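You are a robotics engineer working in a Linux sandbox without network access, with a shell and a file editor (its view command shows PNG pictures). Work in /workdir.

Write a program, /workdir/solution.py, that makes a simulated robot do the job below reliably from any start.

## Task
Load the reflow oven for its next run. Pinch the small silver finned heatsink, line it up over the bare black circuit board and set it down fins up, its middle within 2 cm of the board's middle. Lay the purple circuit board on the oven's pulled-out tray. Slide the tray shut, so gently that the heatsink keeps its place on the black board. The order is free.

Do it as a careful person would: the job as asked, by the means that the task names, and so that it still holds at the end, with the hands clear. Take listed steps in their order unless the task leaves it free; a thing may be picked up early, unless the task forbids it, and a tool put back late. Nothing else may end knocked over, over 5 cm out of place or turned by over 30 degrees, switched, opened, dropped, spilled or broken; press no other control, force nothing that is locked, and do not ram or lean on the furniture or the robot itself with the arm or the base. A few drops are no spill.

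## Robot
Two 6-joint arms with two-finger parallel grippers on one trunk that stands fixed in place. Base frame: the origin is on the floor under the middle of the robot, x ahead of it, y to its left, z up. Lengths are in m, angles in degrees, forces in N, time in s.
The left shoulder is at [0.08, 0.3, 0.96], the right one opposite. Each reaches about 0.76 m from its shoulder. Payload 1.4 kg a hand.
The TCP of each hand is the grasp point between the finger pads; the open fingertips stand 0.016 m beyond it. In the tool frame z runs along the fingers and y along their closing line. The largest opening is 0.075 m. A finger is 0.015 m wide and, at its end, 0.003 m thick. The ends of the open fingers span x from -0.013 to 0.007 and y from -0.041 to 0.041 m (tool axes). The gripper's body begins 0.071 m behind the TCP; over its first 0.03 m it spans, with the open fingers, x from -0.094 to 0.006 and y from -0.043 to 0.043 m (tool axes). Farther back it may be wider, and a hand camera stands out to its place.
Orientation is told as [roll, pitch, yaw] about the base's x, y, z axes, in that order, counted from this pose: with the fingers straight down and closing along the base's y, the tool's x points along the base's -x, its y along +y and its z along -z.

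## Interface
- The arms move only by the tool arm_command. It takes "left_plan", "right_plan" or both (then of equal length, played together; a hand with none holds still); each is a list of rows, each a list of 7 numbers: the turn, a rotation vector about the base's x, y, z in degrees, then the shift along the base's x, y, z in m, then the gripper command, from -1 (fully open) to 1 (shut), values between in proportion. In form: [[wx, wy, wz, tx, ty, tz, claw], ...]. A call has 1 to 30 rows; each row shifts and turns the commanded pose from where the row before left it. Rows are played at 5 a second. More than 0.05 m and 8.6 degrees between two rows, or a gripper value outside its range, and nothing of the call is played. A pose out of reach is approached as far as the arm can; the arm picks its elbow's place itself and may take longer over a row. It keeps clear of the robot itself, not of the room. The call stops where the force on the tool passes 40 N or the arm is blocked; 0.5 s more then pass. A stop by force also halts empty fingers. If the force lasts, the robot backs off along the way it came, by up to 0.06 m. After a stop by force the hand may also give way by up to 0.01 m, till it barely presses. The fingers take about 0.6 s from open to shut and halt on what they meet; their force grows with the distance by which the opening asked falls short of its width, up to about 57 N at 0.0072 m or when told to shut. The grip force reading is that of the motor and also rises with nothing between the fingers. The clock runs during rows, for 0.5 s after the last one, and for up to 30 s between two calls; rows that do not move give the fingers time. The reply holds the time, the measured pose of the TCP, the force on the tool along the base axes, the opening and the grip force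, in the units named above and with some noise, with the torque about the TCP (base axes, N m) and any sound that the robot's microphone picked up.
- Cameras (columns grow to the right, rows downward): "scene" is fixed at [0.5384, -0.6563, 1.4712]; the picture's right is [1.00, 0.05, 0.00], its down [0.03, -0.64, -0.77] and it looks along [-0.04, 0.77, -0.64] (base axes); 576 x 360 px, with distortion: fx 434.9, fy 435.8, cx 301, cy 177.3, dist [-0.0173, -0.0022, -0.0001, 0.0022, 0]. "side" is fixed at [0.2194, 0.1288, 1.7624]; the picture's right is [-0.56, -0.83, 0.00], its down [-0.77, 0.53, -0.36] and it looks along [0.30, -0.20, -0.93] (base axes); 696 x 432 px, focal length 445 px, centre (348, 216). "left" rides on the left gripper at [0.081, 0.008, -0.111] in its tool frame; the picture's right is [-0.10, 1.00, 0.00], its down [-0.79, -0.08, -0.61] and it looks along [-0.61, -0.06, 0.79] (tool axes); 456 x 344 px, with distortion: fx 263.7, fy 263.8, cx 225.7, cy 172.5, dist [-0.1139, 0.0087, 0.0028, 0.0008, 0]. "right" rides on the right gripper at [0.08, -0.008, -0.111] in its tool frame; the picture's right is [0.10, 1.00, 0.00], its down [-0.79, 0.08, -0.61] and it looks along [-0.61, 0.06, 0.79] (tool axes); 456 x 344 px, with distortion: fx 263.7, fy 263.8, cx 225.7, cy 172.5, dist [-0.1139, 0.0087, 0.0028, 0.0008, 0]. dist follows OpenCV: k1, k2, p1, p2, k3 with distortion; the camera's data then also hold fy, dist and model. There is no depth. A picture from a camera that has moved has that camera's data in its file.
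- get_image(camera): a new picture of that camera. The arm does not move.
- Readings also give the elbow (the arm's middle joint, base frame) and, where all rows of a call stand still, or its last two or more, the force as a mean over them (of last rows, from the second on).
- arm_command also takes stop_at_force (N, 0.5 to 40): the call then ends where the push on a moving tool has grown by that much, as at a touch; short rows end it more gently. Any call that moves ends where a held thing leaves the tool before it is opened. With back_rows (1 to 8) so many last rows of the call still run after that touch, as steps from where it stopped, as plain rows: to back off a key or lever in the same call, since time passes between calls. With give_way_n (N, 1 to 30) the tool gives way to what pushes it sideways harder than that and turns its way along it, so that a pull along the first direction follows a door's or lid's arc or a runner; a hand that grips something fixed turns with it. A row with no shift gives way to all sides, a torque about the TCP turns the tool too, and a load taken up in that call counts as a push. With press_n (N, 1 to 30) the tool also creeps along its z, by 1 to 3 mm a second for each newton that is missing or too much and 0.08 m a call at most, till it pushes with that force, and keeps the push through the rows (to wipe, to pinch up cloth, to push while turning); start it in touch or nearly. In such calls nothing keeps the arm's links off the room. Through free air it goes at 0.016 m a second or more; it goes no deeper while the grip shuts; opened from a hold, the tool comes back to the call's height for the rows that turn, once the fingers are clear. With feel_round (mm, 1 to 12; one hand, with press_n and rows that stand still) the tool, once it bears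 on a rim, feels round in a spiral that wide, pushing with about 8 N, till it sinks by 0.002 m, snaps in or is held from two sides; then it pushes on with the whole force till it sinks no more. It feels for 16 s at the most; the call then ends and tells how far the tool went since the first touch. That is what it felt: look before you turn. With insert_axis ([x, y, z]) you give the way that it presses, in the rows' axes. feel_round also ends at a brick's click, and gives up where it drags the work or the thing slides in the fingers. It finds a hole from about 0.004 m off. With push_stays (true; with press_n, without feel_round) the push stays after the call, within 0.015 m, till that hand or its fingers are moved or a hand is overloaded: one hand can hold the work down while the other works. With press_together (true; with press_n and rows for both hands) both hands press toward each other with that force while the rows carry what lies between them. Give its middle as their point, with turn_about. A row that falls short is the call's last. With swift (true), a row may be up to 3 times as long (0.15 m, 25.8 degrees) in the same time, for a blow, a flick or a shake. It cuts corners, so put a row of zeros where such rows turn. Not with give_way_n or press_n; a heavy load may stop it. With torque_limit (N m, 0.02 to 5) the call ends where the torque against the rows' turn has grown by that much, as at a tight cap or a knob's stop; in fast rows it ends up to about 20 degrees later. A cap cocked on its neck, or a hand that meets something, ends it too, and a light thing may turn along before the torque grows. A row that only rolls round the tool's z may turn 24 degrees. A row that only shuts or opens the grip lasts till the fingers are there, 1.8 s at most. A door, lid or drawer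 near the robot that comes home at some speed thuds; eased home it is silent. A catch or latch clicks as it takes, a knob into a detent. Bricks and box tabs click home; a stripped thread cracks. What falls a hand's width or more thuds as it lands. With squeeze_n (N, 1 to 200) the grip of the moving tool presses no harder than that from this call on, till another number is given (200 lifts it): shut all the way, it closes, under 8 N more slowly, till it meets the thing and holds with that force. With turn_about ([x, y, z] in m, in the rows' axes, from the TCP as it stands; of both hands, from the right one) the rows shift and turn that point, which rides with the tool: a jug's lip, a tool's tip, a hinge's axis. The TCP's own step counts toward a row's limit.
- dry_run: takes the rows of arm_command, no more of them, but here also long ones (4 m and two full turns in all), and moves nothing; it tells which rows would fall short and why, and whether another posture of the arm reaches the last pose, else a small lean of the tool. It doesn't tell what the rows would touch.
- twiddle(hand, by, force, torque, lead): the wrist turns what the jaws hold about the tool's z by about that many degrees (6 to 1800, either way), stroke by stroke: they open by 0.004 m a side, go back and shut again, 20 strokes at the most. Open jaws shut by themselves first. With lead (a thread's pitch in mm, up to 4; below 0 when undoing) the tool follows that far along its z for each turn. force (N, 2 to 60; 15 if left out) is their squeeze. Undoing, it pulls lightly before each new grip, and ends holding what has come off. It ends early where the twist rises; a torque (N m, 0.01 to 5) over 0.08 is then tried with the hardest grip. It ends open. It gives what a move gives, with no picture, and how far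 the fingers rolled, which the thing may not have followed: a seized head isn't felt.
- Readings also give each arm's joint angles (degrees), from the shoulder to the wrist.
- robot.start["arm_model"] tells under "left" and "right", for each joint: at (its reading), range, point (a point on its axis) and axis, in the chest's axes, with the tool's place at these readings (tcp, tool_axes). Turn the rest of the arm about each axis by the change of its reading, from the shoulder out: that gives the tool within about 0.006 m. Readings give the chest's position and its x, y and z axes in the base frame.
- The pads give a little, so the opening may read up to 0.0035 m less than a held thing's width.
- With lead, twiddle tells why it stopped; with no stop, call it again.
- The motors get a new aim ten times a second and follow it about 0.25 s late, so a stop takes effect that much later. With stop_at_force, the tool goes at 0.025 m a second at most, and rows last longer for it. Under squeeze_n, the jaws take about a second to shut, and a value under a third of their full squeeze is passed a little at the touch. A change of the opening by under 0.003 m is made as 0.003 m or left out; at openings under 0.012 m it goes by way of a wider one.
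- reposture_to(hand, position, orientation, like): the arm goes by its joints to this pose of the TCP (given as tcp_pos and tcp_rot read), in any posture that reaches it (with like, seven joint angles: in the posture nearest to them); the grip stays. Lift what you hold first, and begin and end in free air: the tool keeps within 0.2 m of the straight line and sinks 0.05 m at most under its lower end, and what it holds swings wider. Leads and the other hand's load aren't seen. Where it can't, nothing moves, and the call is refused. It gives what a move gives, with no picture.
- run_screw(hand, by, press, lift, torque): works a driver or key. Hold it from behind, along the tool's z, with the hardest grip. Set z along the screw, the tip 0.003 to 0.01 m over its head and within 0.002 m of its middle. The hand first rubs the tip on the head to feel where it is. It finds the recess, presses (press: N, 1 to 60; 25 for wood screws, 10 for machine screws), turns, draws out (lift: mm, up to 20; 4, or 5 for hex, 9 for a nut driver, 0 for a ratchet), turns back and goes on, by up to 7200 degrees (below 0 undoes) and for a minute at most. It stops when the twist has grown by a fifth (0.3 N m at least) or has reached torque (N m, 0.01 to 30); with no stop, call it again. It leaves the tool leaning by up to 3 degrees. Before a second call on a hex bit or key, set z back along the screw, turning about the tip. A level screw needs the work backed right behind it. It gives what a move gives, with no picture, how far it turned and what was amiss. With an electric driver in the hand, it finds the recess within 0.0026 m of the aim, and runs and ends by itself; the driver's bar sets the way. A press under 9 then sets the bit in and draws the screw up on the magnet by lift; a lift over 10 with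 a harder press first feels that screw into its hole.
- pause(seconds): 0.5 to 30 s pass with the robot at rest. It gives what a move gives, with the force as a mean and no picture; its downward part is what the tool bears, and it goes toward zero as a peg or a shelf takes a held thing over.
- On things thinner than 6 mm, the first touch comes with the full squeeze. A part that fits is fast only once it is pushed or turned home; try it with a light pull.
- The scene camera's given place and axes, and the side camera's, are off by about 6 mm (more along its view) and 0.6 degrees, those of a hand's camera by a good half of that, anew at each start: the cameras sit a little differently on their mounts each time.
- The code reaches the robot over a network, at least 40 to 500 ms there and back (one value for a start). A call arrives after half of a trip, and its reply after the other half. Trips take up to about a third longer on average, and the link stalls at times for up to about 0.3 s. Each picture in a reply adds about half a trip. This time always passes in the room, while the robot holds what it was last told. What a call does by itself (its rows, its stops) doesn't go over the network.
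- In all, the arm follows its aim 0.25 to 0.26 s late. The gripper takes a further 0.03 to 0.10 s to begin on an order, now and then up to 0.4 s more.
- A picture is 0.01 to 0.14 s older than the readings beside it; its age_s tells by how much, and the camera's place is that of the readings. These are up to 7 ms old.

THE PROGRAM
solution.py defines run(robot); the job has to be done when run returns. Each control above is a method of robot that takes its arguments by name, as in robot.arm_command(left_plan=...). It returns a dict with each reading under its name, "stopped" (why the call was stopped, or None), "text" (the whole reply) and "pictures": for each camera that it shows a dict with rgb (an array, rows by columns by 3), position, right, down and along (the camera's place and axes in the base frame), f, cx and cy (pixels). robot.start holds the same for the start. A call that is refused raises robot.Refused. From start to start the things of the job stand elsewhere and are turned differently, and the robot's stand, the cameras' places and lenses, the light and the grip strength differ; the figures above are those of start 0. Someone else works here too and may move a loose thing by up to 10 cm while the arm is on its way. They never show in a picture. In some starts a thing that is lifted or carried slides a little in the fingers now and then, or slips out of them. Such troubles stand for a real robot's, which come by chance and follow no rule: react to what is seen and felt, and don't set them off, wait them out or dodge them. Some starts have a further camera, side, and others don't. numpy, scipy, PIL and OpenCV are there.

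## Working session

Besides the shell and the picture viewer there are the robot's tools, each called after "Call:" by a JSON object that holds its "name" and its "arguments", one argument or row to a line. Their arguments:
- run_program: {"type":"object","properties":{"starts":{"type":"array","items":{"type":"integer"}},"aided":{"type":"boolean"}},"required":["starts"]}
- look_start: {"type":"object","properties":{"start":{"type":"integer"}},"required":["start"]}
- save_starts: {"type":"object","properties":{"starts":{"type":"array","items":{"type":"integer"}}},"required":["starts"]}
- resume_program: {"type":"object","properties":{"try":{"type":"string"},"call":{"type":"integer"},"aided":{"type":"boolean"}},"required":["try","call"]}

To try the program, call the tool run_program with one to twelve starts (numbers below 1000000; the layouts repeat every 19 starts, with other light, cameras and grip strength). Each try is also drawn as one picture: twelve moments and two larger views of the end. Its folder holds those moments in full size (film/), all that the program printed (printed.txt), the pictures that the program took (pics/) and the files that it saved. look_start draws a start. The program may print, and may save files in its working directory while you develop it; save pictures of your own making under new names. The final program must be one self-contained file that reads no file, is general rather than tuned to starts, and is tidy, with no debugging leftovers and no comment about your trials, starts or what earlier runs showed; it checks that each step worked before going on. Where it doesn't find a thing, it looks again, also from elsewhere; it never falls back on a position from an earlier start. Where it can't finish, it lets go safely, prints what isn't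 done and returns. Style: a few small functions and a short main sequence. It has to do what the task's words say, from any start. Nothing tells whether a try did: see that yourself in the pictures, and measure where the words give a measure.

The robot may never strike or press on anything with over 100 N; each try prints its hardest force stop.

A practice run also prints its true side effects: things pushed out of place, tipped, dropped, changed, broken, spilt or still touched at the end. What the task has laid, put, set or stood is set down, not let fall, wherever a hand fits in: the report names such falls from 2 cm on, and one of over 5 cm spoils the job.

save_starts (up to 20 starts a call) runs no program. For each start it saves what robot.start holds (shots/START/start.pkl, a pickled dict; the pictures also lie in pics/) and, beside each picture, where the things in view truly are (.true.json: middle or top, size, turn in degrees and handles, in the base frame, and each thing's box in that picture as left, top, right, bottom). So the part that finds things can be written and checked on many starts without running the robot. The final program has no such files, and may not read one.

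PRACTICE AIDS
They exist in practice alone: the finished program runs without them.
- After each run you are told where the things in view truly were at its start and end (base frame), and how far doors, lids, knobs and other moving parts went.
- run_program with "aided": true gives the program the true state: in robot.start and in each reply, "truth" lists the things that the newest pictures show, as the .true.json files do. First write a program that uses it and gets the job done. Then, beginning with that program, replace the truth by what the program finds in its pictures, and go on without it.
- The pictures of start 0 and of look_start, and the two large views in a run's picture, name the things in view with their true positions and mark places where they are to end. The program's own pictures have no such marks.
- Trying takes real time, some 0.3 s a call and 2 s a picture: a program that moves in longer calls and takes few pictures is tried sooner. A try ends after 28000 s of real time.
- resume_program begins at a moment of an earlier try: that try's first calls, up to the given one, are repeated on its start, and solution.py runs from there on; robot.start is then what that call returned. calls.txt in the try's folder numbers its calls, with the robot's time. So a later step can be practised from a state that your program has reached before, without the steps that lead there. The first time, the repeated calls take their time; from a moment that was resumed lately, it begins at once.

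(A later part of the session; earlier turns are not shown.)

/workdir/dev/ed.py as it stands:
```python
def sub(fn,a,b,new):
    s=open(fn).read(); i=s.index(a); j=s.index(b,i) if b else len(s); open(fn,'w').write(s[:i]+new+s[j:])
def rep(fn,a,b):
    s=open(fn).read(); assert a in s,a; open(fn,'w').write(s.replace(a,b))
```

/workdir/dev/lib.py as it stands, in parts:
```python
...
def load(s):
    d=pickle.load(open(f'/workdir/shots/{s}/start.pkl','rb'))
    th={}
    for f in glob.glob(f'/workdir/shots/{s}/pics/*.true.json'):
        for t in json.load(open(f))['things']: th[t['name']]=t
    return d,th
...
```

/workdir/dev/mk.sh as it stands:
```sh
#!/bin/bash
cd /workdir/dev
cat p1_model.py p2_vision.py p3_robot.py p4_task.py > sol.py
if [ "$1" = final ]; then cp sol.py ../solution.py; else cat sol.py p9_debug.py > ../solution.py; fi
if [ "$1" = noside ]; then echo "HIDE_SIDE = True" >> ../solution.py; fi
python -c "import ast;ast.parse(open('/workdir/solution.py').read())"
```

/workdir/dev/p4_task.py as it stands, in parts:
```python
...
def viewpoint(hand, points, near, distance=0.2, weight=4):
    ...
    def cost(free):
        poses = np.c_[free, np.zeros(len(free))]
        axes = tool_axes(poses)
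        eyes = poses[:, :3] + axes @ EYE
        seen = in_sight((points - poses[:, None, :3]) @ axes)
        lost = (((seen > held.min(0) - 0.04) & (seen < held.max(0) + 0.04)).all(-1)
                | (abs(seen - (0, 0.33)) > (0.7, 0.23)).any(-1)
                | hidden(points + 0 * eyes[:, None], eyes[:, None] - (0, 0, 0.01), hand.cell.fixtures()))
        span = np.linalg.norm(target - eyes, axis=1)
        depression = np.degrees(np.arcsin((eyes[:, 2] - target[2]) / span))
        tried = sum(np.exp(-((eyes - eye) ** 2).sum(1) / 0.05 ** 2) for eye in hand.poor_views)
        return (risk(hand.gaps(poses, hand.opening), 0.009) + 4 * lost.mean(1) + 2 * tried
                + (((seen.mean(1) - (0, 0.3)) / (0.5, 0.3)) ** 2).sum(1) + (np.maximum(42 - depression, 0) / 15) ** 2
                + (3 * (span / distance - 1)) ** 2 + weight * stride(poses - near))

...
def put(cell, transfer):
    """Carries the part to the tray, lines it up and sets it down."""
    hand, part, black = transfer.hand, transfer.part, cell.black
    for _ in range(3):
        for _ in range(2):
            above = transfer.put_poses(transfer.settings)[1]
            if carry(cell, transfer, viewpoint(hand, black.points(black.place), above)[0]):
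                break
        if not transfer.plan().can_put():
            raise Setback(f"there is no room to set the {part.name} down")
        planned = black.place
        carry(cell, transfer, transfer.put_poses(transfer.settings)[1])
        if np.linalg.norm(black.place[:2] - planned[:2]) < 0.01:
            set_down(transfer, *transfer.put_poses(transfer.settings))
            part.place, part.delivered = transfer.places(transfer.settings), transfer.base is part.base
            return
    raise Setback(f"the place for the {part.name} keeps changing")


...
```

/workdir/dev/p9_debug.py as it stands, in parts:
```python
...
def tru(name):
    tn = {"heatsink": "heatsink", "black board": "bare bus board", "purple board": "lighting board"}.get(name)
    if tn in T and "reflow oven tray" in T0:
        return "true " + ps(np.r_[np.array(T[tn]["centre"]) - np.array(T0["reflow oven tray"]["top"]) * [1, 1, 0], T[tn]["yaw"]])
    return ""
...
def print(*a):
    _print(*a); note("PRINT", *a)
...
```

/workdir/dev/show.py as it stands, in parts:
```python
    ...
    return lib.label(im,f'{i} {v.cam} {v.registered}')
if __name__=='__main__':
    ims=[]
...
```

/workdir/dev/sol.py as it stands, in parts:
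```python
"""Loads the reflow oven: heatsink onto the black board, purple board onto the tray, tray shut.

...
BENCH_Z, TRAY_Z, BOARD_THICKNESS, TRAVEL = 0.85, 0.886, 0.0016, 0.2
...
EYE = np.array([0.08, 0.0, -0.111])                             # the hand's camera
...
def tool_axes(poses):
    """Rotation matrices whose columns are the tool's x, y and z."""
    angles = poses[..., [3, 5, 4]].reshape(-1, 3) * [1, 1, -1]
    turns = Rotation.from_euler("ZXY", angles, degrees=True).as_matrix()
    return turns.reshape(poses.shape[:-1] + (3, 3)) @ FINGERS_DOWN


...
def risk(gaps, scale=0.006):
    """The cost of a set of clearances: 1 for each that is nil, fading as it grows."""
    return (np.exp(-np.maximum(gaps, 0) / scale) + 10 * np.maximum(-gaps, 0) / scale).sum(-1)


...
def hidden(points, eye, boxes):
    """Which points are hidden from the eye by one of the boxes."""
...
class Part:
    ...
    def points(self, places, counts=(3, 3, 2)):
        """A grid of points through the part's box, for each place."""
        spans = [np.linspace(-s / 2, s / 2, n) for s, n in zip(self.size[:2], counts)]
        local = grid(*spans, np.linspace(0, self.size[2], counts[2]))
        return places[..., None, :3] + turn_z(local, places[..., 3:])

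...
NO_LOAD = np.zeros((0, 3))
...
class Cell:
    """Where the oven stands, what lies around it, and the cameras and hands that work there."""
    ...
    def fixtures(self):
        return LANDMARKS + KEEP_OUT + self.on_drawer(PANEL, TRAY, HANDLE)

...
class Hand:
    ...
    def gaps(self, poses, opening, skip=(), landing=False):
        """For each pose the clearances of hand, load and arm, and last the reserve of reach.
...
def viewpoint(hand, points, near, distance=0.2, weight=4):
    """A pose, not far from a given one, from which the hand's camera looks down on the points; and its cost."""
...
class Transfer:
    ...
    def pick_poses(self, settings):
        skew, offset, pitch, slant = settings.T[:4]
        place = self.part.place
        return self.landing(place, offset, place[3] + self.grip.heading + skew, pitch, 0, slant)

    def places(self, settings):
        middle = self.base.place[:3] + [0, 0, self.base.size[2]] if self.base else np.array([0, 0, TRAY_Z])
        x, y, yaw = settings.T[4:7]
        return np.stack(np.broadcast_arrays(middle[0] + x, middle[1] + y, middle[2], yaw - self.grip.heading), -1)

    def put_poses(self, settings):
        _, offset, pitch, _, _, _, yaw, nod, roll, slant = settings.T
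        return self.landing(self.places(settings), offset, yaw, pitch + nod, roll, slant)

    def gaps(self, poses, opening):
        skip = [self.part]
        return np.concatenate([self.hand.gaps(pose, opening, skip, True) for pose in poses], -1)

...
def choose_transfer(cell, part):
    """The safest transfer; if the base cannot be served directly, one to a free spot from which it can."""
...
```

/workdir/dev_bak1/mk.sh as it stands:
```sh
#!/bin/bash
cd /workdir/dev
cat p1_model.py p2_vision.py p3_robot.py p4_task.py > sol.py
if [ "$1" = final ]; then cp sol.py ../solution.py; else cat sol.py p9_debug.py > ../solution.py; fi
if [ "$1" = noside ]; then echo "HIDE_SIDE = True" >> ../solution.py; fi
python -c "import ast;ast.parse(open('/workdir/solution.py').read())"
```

```bash
cd /workdir/dev && cat > tp.py <<'E'
import lib, sys, time
from sol import *
from multiprocessing import Pool
np.set_printoptions(suppress=True,linewidth=200,precision=3)
class R: pass
def mm(v): return np.round(np.asarray(v)*1000).astype(int)
def mkcell(s):
    d,th=lib.load(s); t=np.array(th['reflow oven tray']['top'])*[1,1,0]
    r=R(); r.start=d; c=Cell(r,np.r_[t,0])
    for p,n,z in zip(c.parts,('heatsink','bare bus board','lighting board'),(BENCH_Z,TRAY_Z,BENCH_Z)):
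        p.place=np.r_[(np.array(th[n]['centre'])-t)[:2],z,th[n]['yaw']]
    return c
def vp(h,pts,near):
    p,c=viewpoint(h,pts,near); ax=tool_axes(p); e=p[:3]+ax@EYE; t=pts.mean(0); d=np.linalg.norm(t-e)
    return f"dep{np.degrees(np.arcsin((e[2]-t[2])/d)):.0f} d{d*100:.0f} hid{hidden(pts,e,h.cell.fixtures()).mean():.1f} g{mm(h.gaps(p,h.opening).min())} c{c:.1f}"
def one(s):
    c=mkcell(s); out=[]
    for p in (c.purple,c.heatsink):
        try:
            t=choose_transfer(c,p); S=t.settings; h=t.hand
            a=vp(h,p.points(p.place),t.pick_poses(S)[1])
            sq=t.pick_poses(S*np.r_[0,np.ones(9)])[0]; h.load=(p.points(p.place)-sq[:3])@tool_axes(sq); h.opening=t.grip.width
            b=vp(h,c.black.points(c.black.place),t.put_poses(S)[1]); h.load=NO_LOAD; h.opening=.075
            out.append(f"{s} {p.name[:4]} {h.name[0]} {'base' if t.base else 'free'} h{t.grip.heading} off{S[1]*1e3:.0f} pit{S[2]:.0f} {mm(S[4:6])} yaw{S[6]:.0f} cost{t.cost:.1f} {mm(t.gaps(t.pick_poses(S),t.grip.opening).min())} {mm(t.gaps(t.put_poses(S),t.grip.release).min())} | {a} | {b}")
            p.place=t.places(S)
        except Setback as e: out.append(f'{s} {e}')
    return "\n".join(out)
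if __name__=='__main__':
    with Pool(2) as P: print("\n".join(P.map(one,list(map(int,sys.argv[1:])) or range(19))))
E
time OMP_NUM_THREADS=1 python tp.py
```

```text
0 purp l free h90 off3 pit46 [-10  69] yaw-45 cost1.3 12 11 | dep39 d21 hid0.0 g40 c0.5 | dep24 d28 hid0.0 g8 c4.3
0 heat r base h270 off10 pit51 [-6 -3] yaw48 cost4.8 8 9 | dep37 d21 hid0.0 g27 c0.8 | dep30 d23 hid0.0 g16 c1.7
1 purp l free h90 off1 pit17 [-24  46] yaw1 cost0.8 14 15 | dep43 d21 hid0.0 g19 c0.6 | dep43 d21 hid0.0 g26 c1.1
1 heat r base h0 off8 pit39 [0 0] yaw40 cost0.9 17 17 | dep40 d20 hid0.0 g49 c0.2 | dep37 d21 hid0.0 g19 c0.7
2 purp l free h180 off9 pit18 [-45 107] yaw2 cost2.3 16 12 | dep46 d20 hid0.0 g39 c0.2 | dep36 d22 hid0.1 g18 c1.6
2 heat r base h0 off11 pit47 [0 0] yaw57 cost1.4 16 16 | dep37 d20 hid0.0 g25 c0.7 | dep32 d22 hid0.0 g17 c1.3
3 purp l free h90 off1 pit43 [-40 100] yaw-75 cost1.9 12 12 | dep40 d21 hid0.0 g43 c0.5 | dep29 d22 hid0.0 g20 c2.1
3 heat r base h180 off4 pit48 [2 0] yaw72 cost1.4 16 15 | dep40 d20 hid0.0 g49 c0.4 | dep35 d22 hid0.0 g15 c1.4
4 purp l free h180 off0 pit19 [-29 -87] yaw-9 cost0.8 16 16 | dep67 d22 hid0.0 g17 c0.7 | dep42 d21 hid0.0 g41 c1.5
4 heat r base h0 off6 pit37 [0 0] yaw64 cost0.9 17 17 | dep40 d20 hid0.0 g48 c0.2 | dep36 d21 hid0.0 g22 c0.7
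5 purp l free h90 off1 pit31 [-27  74] yaw-45 cost1.2 14 14 | dep40 d21 hid0.0 g31 c0.4 | dep29 d24 hid0.0 g15 c2.1
5 heat r base h90 off5 pit48 [-7  4] yaw54 cost3.0 16 7 | dep40 d20 hid0.0 g49 c0.4 | dep33 d23 hid0.0 g22 c1.2
6 purp l free h180 off13 pit33 [-14  92] yaw-1 cost1.4 15 15 | dep40 d20 hid0.0 g47 c0.2 | dep34 d23 hid0.0 g11 c1.7
6 heat r base h0 off7 pit45 [-3  1] yaw61 cost1.4 16 13 | dep40 d20 hid0.0 g52 c0.4 | dep33 d22 hid0.0 g19 c1.2
7 purp l free h0 off0 pit18 [-18  94] yaw-1 cost1.0 16 16 | dep48 d20 hid0.0 g17 c0.3 | dep34 d21 hid0.0 g23 c3.2
7 heat r base h270 off1 pit41 [ 5 -4] yaw14 cost2.8 17 10 | dep40 d20 hid0.0 g36 c0.3 | dep31 d23 hid0.0 g19 c2.3
8 purp l free h180 off3 pit25 [-27  88] yaw-3 cost0.9 16 16 | dep54 d20 hid0.1 g15 c1.0 | dep36 d22 hid0.0 g15 c1.9
8 heat r base h180 off4 pit20 [0 0] yaw1 cost1.1 14 19 | dep43 d21 hid0.0 g28 c0.4 | dep44 d22 hid0.0 g27 c1.4
9 purp l free h180 off5 pit43 [21 64] yaw-63 cost0.9 14 13 | dep40 d20 hid0.0 g47 c0.4 | dep27 d26 hid0.0 g9 c3.1
9 heat r base h90 off0 pit18 [0 0] yaw10 cost0.9 19 20 | dep56 d19 hid0.0 g25 c0.3 | dep39 d21 hid0.0 g26 c1.3
10 purp l free h0 off6 pit27 [-18  86] yaw-3 cost0.8 16 16 | dep42 d20 hid0.0 g46 c0.2 | dep35 d23 hid0.1 g17 c2.7
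10 heat r base h270 off4 pit47 [0 0] yaw60 cost1.3 16 13 | dep40 d20 hid0.0 g48 c0.4 | dep35 d22 hid0.0 g20 c1.0
11 purp l free h180 off7 pit48 [24 70] yaw-57 cost1.6 13 11 | dep41 d21 hid0.0 g34 c0.6 | dep23 d29 hid0.0 g3 c5.1
11 heat r base h180 off6 pit31 [0 0] yaw5 cost1.0 18 17 | dep40 d20 hid0.0 g28 c0.2 | dep34 d22 hid0.0 g21 c2.0
12 purp l free h90 off3 pit37 [-13  62] yaw-50 cost1.2 11 13 | dep41 d21 hid0.0 g39 c0.4 | dep31 d23 hid0.0 g16 c2.0
12 heat r base h0 off8 pit49 [0 0] yaw31 cost1.1 15 15 | dep40 d20 hid0.0 g51 c0.4 | dep31 d22 hid0.0 g21 c1.1
13 purp l free h0 off7 pit32 [-13  90] yaw-1 cost1.5 15 15 | dep36 d22 hid0.0 g20 c0.7 | dep31 d24 hid0.0 g9 c2.4
13 heat r base h0 off12 pit57 [-3 -3] yaw58 cost2.3 14 10 | dep40 d20 hid0.0 g50 c0.6 | dep25 d25 hid0.0 g12 c2.7
14 purp l free h180 off7 pit52 [22 63] yaw-61 cost1.4 12 11 | dep40 d21 hid0.0 g51 c0.5 | dep23 d27 hid0.0 g5 c4.4
14 heat r base h0 off0 pit30 [ 1 -1] yaw6 cost1.4 18 14 | dep41 d20 hid0.0 g41 c0.1 | dep33 d22 hid0.0 g17 c1.9
15 purp l free h0 off1 pit24 [-24  93] yaw1 cost1.0 16 16 | dep42 d21 hid0.0 g28 c0.6 | dep35 d22 hid0.0 g25 c2.3
15 heat r base h0 off7 pit47 [-4  0] yaw55 cost1.9 16 12 | dep39 d20 hid0.0 g33 c0.4 | dep31 d23 hid0.0 g15 c1.6
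16 purp l free h270 off1 pit6 [13 83] yaw-81 cost2.1 10 12 | dep57 d20 hid0.0 g23 c0.4 | dep38 d22 hid0.0 g40 c1.3
16 heat r base h180 off7 pit54 [3 0] yaw93 cost1.8 15 14 | dep39 d20 hid0.0 g50 c0.5 | dep31 d22 hid0.0 g15 c1.7
17 purp l free h90 off0 pit14 [-32  61] yaw-1 cost0.8 16 15 | dep53 d21 hid0.0 g33 c0.6 | dep42 d22 hid0.0 g18 c1.4
17 heat r base h180 off8 pit49 [0 0] yaw57 cost1.1 16 15 | dep40 d20 hid0.0 g50 c0.4 | dep30 d22 hid0.0 g21 c1.2
18 purp l free h180 off10 pit33 [-22  87] yaw-0 cost1.3 15 15 | dep40 d21 hid0.0 g38 c0.5 | dep33 d24 hid0.0 g15 c2.2
18 heat r base h0 off7 pit50 [0 0] yaw75 cost1.7 15 16 | dep37 d21 hid0.0 g23 c0.8 | dep32 d23 hid0.0 g17 c1.4
real	0m21.589s
user	0m39.909s
sys	0m0.670s
```

```bash
cd /workdir/dev && python - <<'E'
from ed import *
F='p4_task.py'
rep(F,"return (risk(hand.gaps(poses, hand.opening), 0.009) + 4 * lost.mean(1)","return (3 * risk(hand.gaps(poses, hand.opening), 0.009) + 4 * lost.mean(1)")
rep(F,'''        for _ in range(2):
            above = transfer.put_poses(transfer.settings)[1]
''','''        for _ in range(2 if transfer.base else 0):
            above = transfer.put_poses(transfer.settings)[1]
''')
E
./mk.sh; OMP_NUM_THREADS=1 python tp.py 0 5 7 13 14 16 | grep heat
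```

```text
0 heat r base h270 off10 pit51 [-6 -3] yaw48 cost4.8 8 9 | dep36 d21 hid0.0 g34 c1.0 | dep30 d24 hid0.0 g21 c2.1
5 heat r base h90 off4 pit47 [-7  3] yaw51 cost3.0 16 7 | dep40 d20 hid0.0 g52 c0.4 | dep33 d24 hid0.0 g29 c1.5
7 heat r base h270 off0 pit35 [ 2 -3] yaw12 cost2.7 18 10 | dep40 d20 hid0.0 g37 c0.3 | dep30 d24 hid0.0 g20 c3.0
13 heat r base h0 off13 pit58 [-3 -3] yaw58 cost2.2 14 12 | dep40 d20 hid0.0 g53 c0.6 | dep25 d26 hid0.0 g23 c3.2
14 heat r base h0 off0 pit31 [2 0] yaw4 cost1.4 18 14 | dep41 d20 hid0.0 g45 c0.2 | dep32 d23 hid0.0 g22 c2.5
16 heat r base h180 off8 pit53 [4 0] yaw90 cost1.8 15 15 | dep40 d20 hid0.0 g52 c0.5 | dep30 d23 hid0.0 g27 c2.2
```

Call:
{"name": "run_program", "arguments": {
  "starts": [13,7,0,5,2,3],
  "aided": true
}}

```text
start 13: the program ran to its end; ended at 885 s after 402 calls; force stops 0; side effects: none; picture: runs/007_start13/film.png
truly, at the start (base frame, m): heatsink middle [0.513, -0.324, 0.861], turned -30.0 degrees; bare bus board middle [0.677, 0.024, 0.887], turned -117.0 degrees; lighting board middle [0.604, 0.242, 0.857], turned -59.0 degrees; reflow oven tray top [0.64, 0.05, 0.886], turned -90.0 degrees; reflow oven drawer middle [0.595, 0.05, 0.899], slid to 0.2 (shut 0.0, open 0.2); stencil printer lid middle [0.653, 0.47, 0.884], turned to -0.0 degrees (shut 0.0, open 100.0); crimper lever middle [0.603, -0.6, 1.033], turned to -38.0 degrees (shut -38.0, open 2.0); stencil squeegee middle [0.669, 0.54, 0.913], slid to 0.0 (shut 0.0, open 0.14); inspection microscope save button middle [0.705, -0.39, 0.883], slid to -0.0 (shut 0.0, open 0.003); silicone mat middle [0.57, -0.88, 0.852], turned -90.0 degrees
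truly, at the end (base frame, m): heatsink middle [0.513, -0.324, 0.861], turned -30.0 degrees; bare bus board middle [0.677, 0.024, 0.887], turned -117.0 degrees; lighting board middle [0.595, 0.202, 0.892], turned 7.0 degrees; reflow oven tray top [0.64, 0.05, 0.886], turned -90.0 degrees; reflow oven drawer middle [0.595, 0.05, 0.899], slid to 0.1999 (shut 0.0, open 0.2); crimper lever middle [0.603, -0.6, 1.033], turned to -38.0 degrees (shut -38.0, open 2.0); stencil printer lid middle [0.653, 0.47, 0.884], turned to -0.0 degrees (shut 0.0, open 100.0)
truly, parts that move: reflow oven drawer slides from 0 (shut) to 200 (open) mm: 200 at the start, 199.9 to 200 on the way, 199.9 at the end; stencil printer lid turns from 0 (shut) to 100 (open) degrees: -0 at the start, -0 to -0 on the way, -0 at the end; crimper lever turns from -38 (shut) to 2 (open) degrees: -38 at the start, -38 to -38 on the way, -38 at the end; stencil squeegee slides from 0 (shut) to 140 (open) mm: 0 at the start, 0 to 0 on the way, 0 at the end; inspection microscope save button slides from 0 (shut) to 3 (open) mm: -0 at the start, -0 to -0 on the way, -0 at the end; reflow oven start button slides from 0 (shut) to 3 (open) mm: -0 at the start, -0 to -0 on the way, -0 at the end; reflow oven power switch turns from -7 (shut) to 7 (open) degrees: -7 at the start, -7 to -7 on the way, -7 at the end; inspection microscope  switch turns from -7 (shut) to 7 (open) degrees: -7 at the start, -7 to -7 on the way, -7 at the end
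Looking again: the left arm was stopped: stopped in row 10 (left hand): the held thing left the tool; the commanded pose is now the measured one.
While putting it back: the purple board slipped out of the fingers.
Looking again: the purple board is nowhere to be seen.
Looking again: the purple board is nowhere to be seen.
Looking again: the purple board is nowhere to be seen.
Looking again: the purple board is nowhere to be seen.
Looking again: the purple board is nowhere to be seen.
Looking again: the purple board is nowhere to be seen.
Looking again: the purple board is nowhere to be seen.
Looking again: the purple board is nowhere to be seen.
Looking again: the purple board is nowhere to be seen.
Looking again: the purple board is nowhere to be seen.
Looking again: the purple board is nowhere to be seen.
Looking again: the purple board is nowhere to be seen.
Looking again: the purple board is nowhere to be seen.
Not done.
calls 403 cpu 202

start 7: the program ran to its end; ended at 234 s after 143 calls; force stops 1, the hardest at 40 N; side effects: none; picture: runs/007_start7/film.png
truly, at the start (base frame, m): heatsink middle [0.45, -0.327, 0.861], turned 17.0 degrees; bare bus board middle [0.559, 0.056, 0.887], turned -3.0 degrees; lighting board middle [0.46, 0.316, 0.857], turned -91.0 degrees; reflow oven tray top [0.59, 0.05, 0.886], turned -90.0 degrees; reflow oven drawer middle [0.545, 0.05, 0.899], slid to 0.2 (shut 0.0, open 0.2); stencil printer lid middle [0.603, 0.47, 0.884], turned to -0.0 degrees (shut 0.0, open 100.0); stencil squeegee middle [0.619, 0.54, 0.913], slid to 0.0 (shut 0.0, open 0.14); crimper lever middle [0.553, -0.6, 1.033], turned to -38.0 degrees (shut -38.0, open 2.0); reflow oven start button middle [0.686, 0.0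, 1.022], slid to -0.0 (shut 0.0, open 0.003); inspection microscope  switch middle [0.665, -0.262, 0.885], turned to -7.0 degrees (shut -7.0, open 7.0)
truly, at the end (base frame, m): reflow oven drawer middle [0.745, 0.05, 0.899], slid to 0.0 (shut 0.0, open 0.2); crimper lever middle [0.553, -0.6, 1.033], turned to -38.0 degrees (shut -38.0, open 2.0); stencil printer lid middle [0.603, 0.47, 0.884], turned to -0.0 degrees (shut 0.0, open 100.0); inspection microscope save button middle [0.655, -0.39, 0.883], slid to -0.0 (shut 0.0, open 0.003); inspection microscope  switch middle [0.665, -0.262, 0.885], turned to -7.0 degrees (shut -7.0, open 7.0); stencil squeegee middle [0.619, 0.54, 0.913], slid to 0.0 (shut 0.0, open 0.14)
truly, parts that move: reflow oven drawer slides from 0 (shut) to 200 (open) mm: 200 at the start, -0 to 200 on the way, 0 at the end; stencil printer lid turns from 0 (shut) to 100 (open) degrees: -0 at the start, -0 to -0 on the way, -0 at the end; stencil squeegee slides from 0 (shut) to 140 (open) mm: 0 at the start, 0 to 0 on the way, 0 at the end; crimper lever turns from -38 (shut) to 2 (open) degrees: -38 at the start, -38 to -38 on the way, -38 at the end; reflow oven start button slides from 0 (shut) to 3 (open) mm: -0 at the start, -0 to -0 on the way, -0 at the end; inspection microscope  switch turns from -7 (shut) to 7 (open) degrees: -7 at the start, -7 to -7 on the way, -7 at the end; inspection microscope save button slides from 0 (shut) to 3 (open) mm: -0 at the start, -0 to -0 on the way, -0 at the end; reflow oven power switch turns from -7 (shut) to 7 (open) degrees: -7 at the start, -7 to -7 on the way, -7 at the end
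Looking again: the left arm was stopped: stopped in row 5 (left hand): the force on the tool passed its limit at 40 N (the readings are from after the stop); the commanded pose is now the measured one.
Done.
calls 144 cpu 22

start 0: the program ran to its end; ended at 258 s after 153 calls; force stops 1, the hardest at 40 N; side effects: none; picture: runs/007_start0/film.png
truly, at the start (base frame, m): heatsink middle [0.617, -0.248, 0.861], turned 110.0 degrees; bare bus board middle [0.683, -0.096, 0.887], turned 153.0 degrees; lighting board middle [0.479, 0.145, 0.857], turned -171.0 degrees; reflow oven tray top [0.64, -0.05, 0.886], turned -90.0 degrees; reflow oven drawer middle [0.595, -0.05, 0.899], slid to 0.2 (shut 0.0, open 0.2); stencil printer lid middle [0.653, 0.37, 0.884], turned to -0.0 degrees (shut 0.0, open 100.0); stencil squeegee middle [0.669, 0.44, 0.913], slid to 0.0 (shut 0.0, open 0.14); inspection microscope  switch middle [0.715, -0.362, 0.885], turned to -7.0 degrees (shut -7.0, open 7.0); inspection microscope save button middle [0.705, -0.49, 0.883], slid to -0.0 (shut 0.0, open 0.003); reflow oven power switch middle [0.734, -0.17, 1.022], turned to -7.0 degrees (shut -7.0, open 7.0); reflow oven start button middle [0.736, -0.1, 1.022], slid to -0.0 (shut 0.0, open 0.003); inspection microscope middle [0.8, -0.43, 1.015], turned -90.0 degrees
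truly, at the end (base frame, m): reflow oven drawer middle [0.795, -0.05, 0.899], slid to 0.0 (shut 0.0, open 0.2); stencil printer lid middle [0.653, 0.37, 0.884], turned to -0.0 degrees (shut 0.0, open 100.0); stencil squeegee middle [0.669, 0.44, 0.913], slid to 0.0 (shut 0.0, open 0.14)
truly, parts that move: reflow oven drawer slides from 0 (shut) to 200 (open) mm: 200 at the start, -0 to 200 on the way, 0 at the end; stencil printer lid turns from 0 (shut) to 100 (open) degrees: -0 at the start, -0 to -0 on the way, -0 at the end; stencil squeegee slides from 0 (shut) to 140 (open) mm: 0 at the start, 0 to 0 on the way, 0 at the end; inspection microscope  switch turns from -7 (shut) to 7 (open) degrees: -7 at the start, -7 to -7 on the way, -7 at the end; inspection microscope save button slides from 0 (shut) to 3 (open) mm: -0 at the start, -0 to -0 on the way, -0 at the end; reflow oven power switch turns from -7 (shut) to 7 (open) degrees: -7 at the start, -7 to -7 on the way, -7 at the end; reflow oven start button slides from 0 (shut) to 3 (open) mm: -0 at the start, -0 to -0 on the way, -0 at the end; microscope head slides from 0 (shut) to 30 (open) mm: 0 at the start, 0 to 0 on the way, 0 at the end
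Looking again: the left arm was stopped: stopped in row 2 (left hand): the force on the tool passed its limit at 40 N (the readings are from after the stop); the commanded pose is now the measured one.
Done.
calls 154 cpu 22

start 5: the program ran to its end; ended at 778 s after 460 calls; force stops 1, the hardest at 41 N; side effects: none; picture: runs/007_start5/film.png
truly, at the start (base frame, m): heatsink middle [0.594, -0.4, 0.861], turned -85.0 degrees; bare bus board middle [0.633, -0.056, 0.887], turned 158.0 degrees; lighting board middle [0.568, 0.14, 0.857], turned -139.0 degrees; reflow oven tray top [0.59, -0.05, 0.886], turned -90.0 degrees; reflow oven drawer middle [0.545, -0.05, 0.899], slid to 0.2 (shut 0.0, open 0.2); stencil printer lid middle [0.603, 0.37, 0.884], turned to -0.0 degrees (shut 0.0, open 100.0); stencil squeegee middle [0.619, 0.44, 0.913], slid to 0.0 (shut 0.0, open 0.14); crimper lever middle [0.553, -0.7, 1.033], turned to -38.0 degrees (shut -38.0, open 2.0); inspection microscope save button middle [0.655, -0.49, 0.883], slid to -0.0 (shut 0.0, open 0.003); inspection microscope  switch middle [0.665, -0.362, 0.885], turned to -7.0 degrees (shut -7.0, open 7.0)
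truly, at the end (base frame, m): heatsink middle [0.691, -0.024, 0.899], turned -143.0 degrees; bare bus board middle [0.675, -0.056, 0.887], turned 158.0 degrees; lighting board middle [0.606, 0.025, 0.893], turned -135.0 degrees; reflow oven tray top [0.632, -0.05, 0.886], turned -90.0 degrees; reflow oven drawer middle [0.587, -0.05, 0.899], slid to 0.1584 (shut 0.0, open 0.2); stencil printer lid middle [0.603, 0.37, 0.884], turned to -0.0 degrees (shut 0.0, open 100.0); stencil squeegee middle [0.619, 0.44, 0.913], slid to 0.0 (shut 0.0, open 0.14); inspection microscope  switch middle [0.665, -0.362, 0.885], turned to -7.0 degrees (shut -7.0, open 7.0); inspection microscope save button middle [0.655, -0.49, 0.884], slid to -0.0 (shut 0.0, open 0.003); reflow oven power switch middle [0.684, -0.17, 1.022], turned to -7.0 degrees (shut -7.0, open 7.0); crimper lever middle [0.553, -0.7, 1.033], turned to -38.0 degrees (shut -38.0, open 2.0)
truly, parts that move: reflow oven drawer slides from 0 (shut) to 200 (open) mm: 200 at the start, 158.3 to 200 on the way, 158.4 at the end; stencil printer lid turns from 0 (shut) to 100 (open) degrees: -0 at the start, -0 to -0 on the way, -0 at the end; stencil squeegee slides from 0 (shut) to 140 (open) mm: 0 at the start, 0 to 0 on the way, 0 at the end; crimper lever turns from -38 (shut) to 2 (open) degrees: -38 at the start, -38 to -38 on the way, -38 at the end; inspection microscope save button slides from 0 (shut) to 3 (open) mm: -0 at the start, -0 to -0 on the way, -0 at the end; inspection microscope  switch turns from -7 (shut) to 7 (open) degrees: -7 at the start, -7 to -7 on the way, -7 at the end; reflow oven power switch turns from -7 (shut) to 7 (open) degrees: -7 at the start, -7 to -7 on the way, -7 at the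 end; reflow oven start button slides from 0 (shut) to 3 (open) mm: -0 at the start, -0 to -0 on the way, -0 at the end
Looking again: the right arm was stopped: stopped in row 2 (right hand): the force on the tool passed its limit at 41 N (the readings are from after the stop); the commanded pose is now the measured one.
Looking again: the black board is nowhere to be seen.
Looking again: the black board is nowhere to be seen.
Looking again: the heatsink met something on its way down.
Looking again: the heatsink met something on its way down.
While putting it back: the heatsink met something on its way down.
Looking again: the heatsink met something on its way down.
While putting it back: no clear way for the right hand.
Looking again: the black board is nowhere to be seen.
Looking again: the black board is nowhere to be seen.
Looking again: the black board is nowhere to be seen.
Looking again: the black board is nowhere to be seen.
Looking again: no hand can get at the heatsink.
Looking again: no hand can get at the heatsink.
Looking again: no hand can get at the heatsink.
Not done.
calls 461 cpu 116

start 2: the program ran to its end; ended at 310 s after 179 calls; force stops 1, the hardest at 40 N; side effects: none; picture: runs/007_start2/film.png
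truly, at the start (base frame, m): heatsink middle [0.584, -0.181, 0.861], turned 63.0 degrees; bare bus board middle [0.609, 0.025, 0.887], turned 119.0 degrees; lighting board middle [0.437, 0.262, 0.857], turned 112.0 degrees; reflow oven tray top [0.59, 0.0, 0.886], turned -90.0 degrees; reflow oven drawer middle [0.545, 0.0, 0.899], slid to 0.2 (shut 0.0, open 0.2); stencil printer lid middle [0.603, 0.42, 0.884], turned to -0.0 degrees (shut 0.0, open 100.0); inspection microscope  switch middle [0.665, -0.312, 0.885], turned to -7.0 degrees (shut -7.0, open 7.0); stencil squeegee middle [0.619, 0.49, 0.913], slid to 0.0 (shut 0.0, open 0.14); inspection microscope save button middle [0.655, -0.44, 0.883], slid to -0.0 (shut 0.0, open 0.003); reflow oven power switch middle [0.684, -0.12, 1.022], turned to -7.0 degrees (shut -7.0, open 7.0); inspection microscope middle [0.75, -0.38, 1.015], turned -90.0 degrees; reflow oven start button middle [0.686, -0.05, 1.022], slid to -0.0 (shut 0.0, open 0.003); microscope head middle [0.762, -0.38, 1.072], slid to 0.0 (shut 0.0, open 0.03)
truly, at the end (base frame, m): reflow oven drawer middle [0.745, 0.0, 0.899], slid to 0.0 (shut 0.0, open 0.2); stencil printer lid middle [0.603, 0.42, 0.884], turned to -0.0 degrees (shut 0.0, open 100.0); stencil squeegee middle [0.619, 0.49, 0.913], slid to 0.0 (shut 0.0, open 0.14); inspection microscope  switch middle [0.665, -0.312, 0.885], turned to -7.0 degrees (shut -7.0, open 7.0); inspection microscope save button middle [0.655, -0.44, 0.883], slid to -0.0 (shut 0.0, open 0.003); crimper lever middle [0.553, -0.65, 1.033], turned to -38.0 degrees (shut -38.0, open 2.0); reflow oven power switch middle [0.684, -0.12, 1.022], turned to -7.0 degrees (shut -7.0, open 7.0)
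truly, parts that move: reflow oven drawer slides from 0 (shut) to 200 (open) mm: 200 at the start, -0 to 200 on the way, 0 at the end; stencil printer lid turns from 0 (shut) to 100 (open) degrees: -0 at the start, -0 to -0 on the way, -0 at the end; inspection microscope  switch turns from -7 (shut) to 7 (open) degrees: -7 at the start, -7 to -7 on the way, -7 at the end; stencil squeegee slides from 0 (shut) to 140 (open) mm: 0 at the start, 0 to 0 on the way, 0 at the end; inspection microscope save button slides from 0 (shut) to 3 (open) mm: -0 at the start, -0 to -0 on the way, -0 at the end; reflow oven power switch turns from -7 (shut) to 7 (open) degrees: -7 at the start, -7 to -7 on the way, -7 at the end; reflow oven start button slides from 0 (shut) to 3 (open) mm: -0 at the start, -0 to -0 on the way, -0 at the end; microscope head slides from 0 (shut) to 30 (open) mm: 0 at the start, 0 to 0 on the way, 0 at the end
Looking again: the fingers closed to 0.000 m, not on the purple board.
Looking again: the left arm was stopped: stopped in row 5 (left hand): the force on the tool passed its limit at 40 N (the readings are from after the stop); the commanded pose is now the measured one.
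Done.
calls 180 cpu 28

start 3: the program ran to its end; ended at 324 s after 184 calls; force stops 0; side effects: none; picture: runs/007_start3/film.png
truly, at the start (base frame, m): heatsink middle [0.455, -0.339, 0.861], turned 133.0 degrees; bare bus board middle [0.577, 0.017, 0.887], turned 112.0 degrees; lighting board middle [0.433, 0.238, 0.857], turned -47.0 degrees; reflow oven tray top [0.59, 0.0, 0.886], turned -90.0 degrees; reflow oven drawer middle [0.545, 0.0, 0.899], slid to 0.2 (shut 0.0, open 0.2); stencil printer lid middle [0.603, 0.42, 0.884], turned to -0.0 degrees (shut 0.0, open 100.0); stencil squeegee middle [0.619, 0.49, 0.913], slid to 0.0 (shut 0.0, open 0.14); crimper lever middle [0.553, -0.65, 1.033], turned to -38.0 degrees (shut -38.0, open 2.0); inspection microscope save button middle [0.655, -0.44, 0.883], slid to -0.0 (shut 0.0, open 0.003); inspection microscope  switch middle [0.665, -0.312, 0.885], turned to -7.0 degrees (shut -7.0, open 7.0); silicone mat middle [0.52, -0.93, 0.852], turned -90.0 degrees
truly, at the end (base frame, m): reflow oven drawer middle [0.745, 0.0, 0.899], slid to 0.0 (shut 0.0, open 0.2); stencil printer lid middle [0.603, 0.42, 0.884], turned to -0.0 degrees (shut 0.0, open 100.0); stencil squeegee middle [0.619, 0.49, 0.913], slid to 0.0 (shut 0.0, open 0.14); inspection microscope  switch middle [0.665, -0.312, 0.885], turned to -7.0 degrees (shut -7.0, open 7.0); inspection microscope save button middle [0.655, -0.44, 0.883], slid to -0.0 (shut 0.0, open 0.003); crimper lever middle [0.553, -0.65, 1.033], turned to -38.0 degrees (shut -38.0, open 2.0)
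truly, parts that move: reflow oven drawer slides from 0 (shut) to 200 (open) mm: 200 at the start, -0 to 200 on the way, 0 at the end; stencil printer lid turns from 0 (shut) to 100 (open) degrees: -0 at the start, -0 to -0 on the way, -0 at the end; stencil squeegee slides from 0 (shut) to 140 (open) mm: 0 at the start, 0 to 0 on the way, 0 at the end; crimper lever turns from -38 (shut) to 2 (open) degrees: -38 at the start, -38 to -38 on the way, -38 at the end; inspection microscope save button slides from 0 (shut) to 3 (open) mm: -0 at the start, -0 to -0 on the way, -0 at the end; inspection microscope  switch turns from -7 (shut) to 7 (open) degrees: -7 at the start, -7 to -7 on the way, -7 at the end; reflow oven start button slides from 0 (shut) to 3 (open) mm: -0 at the start, -0 to -0 on the way, -0 at the end; reflow oven power switch turns from -7 (shut) to 7 (open) degrees: -7 at the start, -7 to -7 on the way, -7 at the end
Looking again: the fingers closed to 0.001 m, not on the purple board.
Done.
calls 185 cpu 27
```

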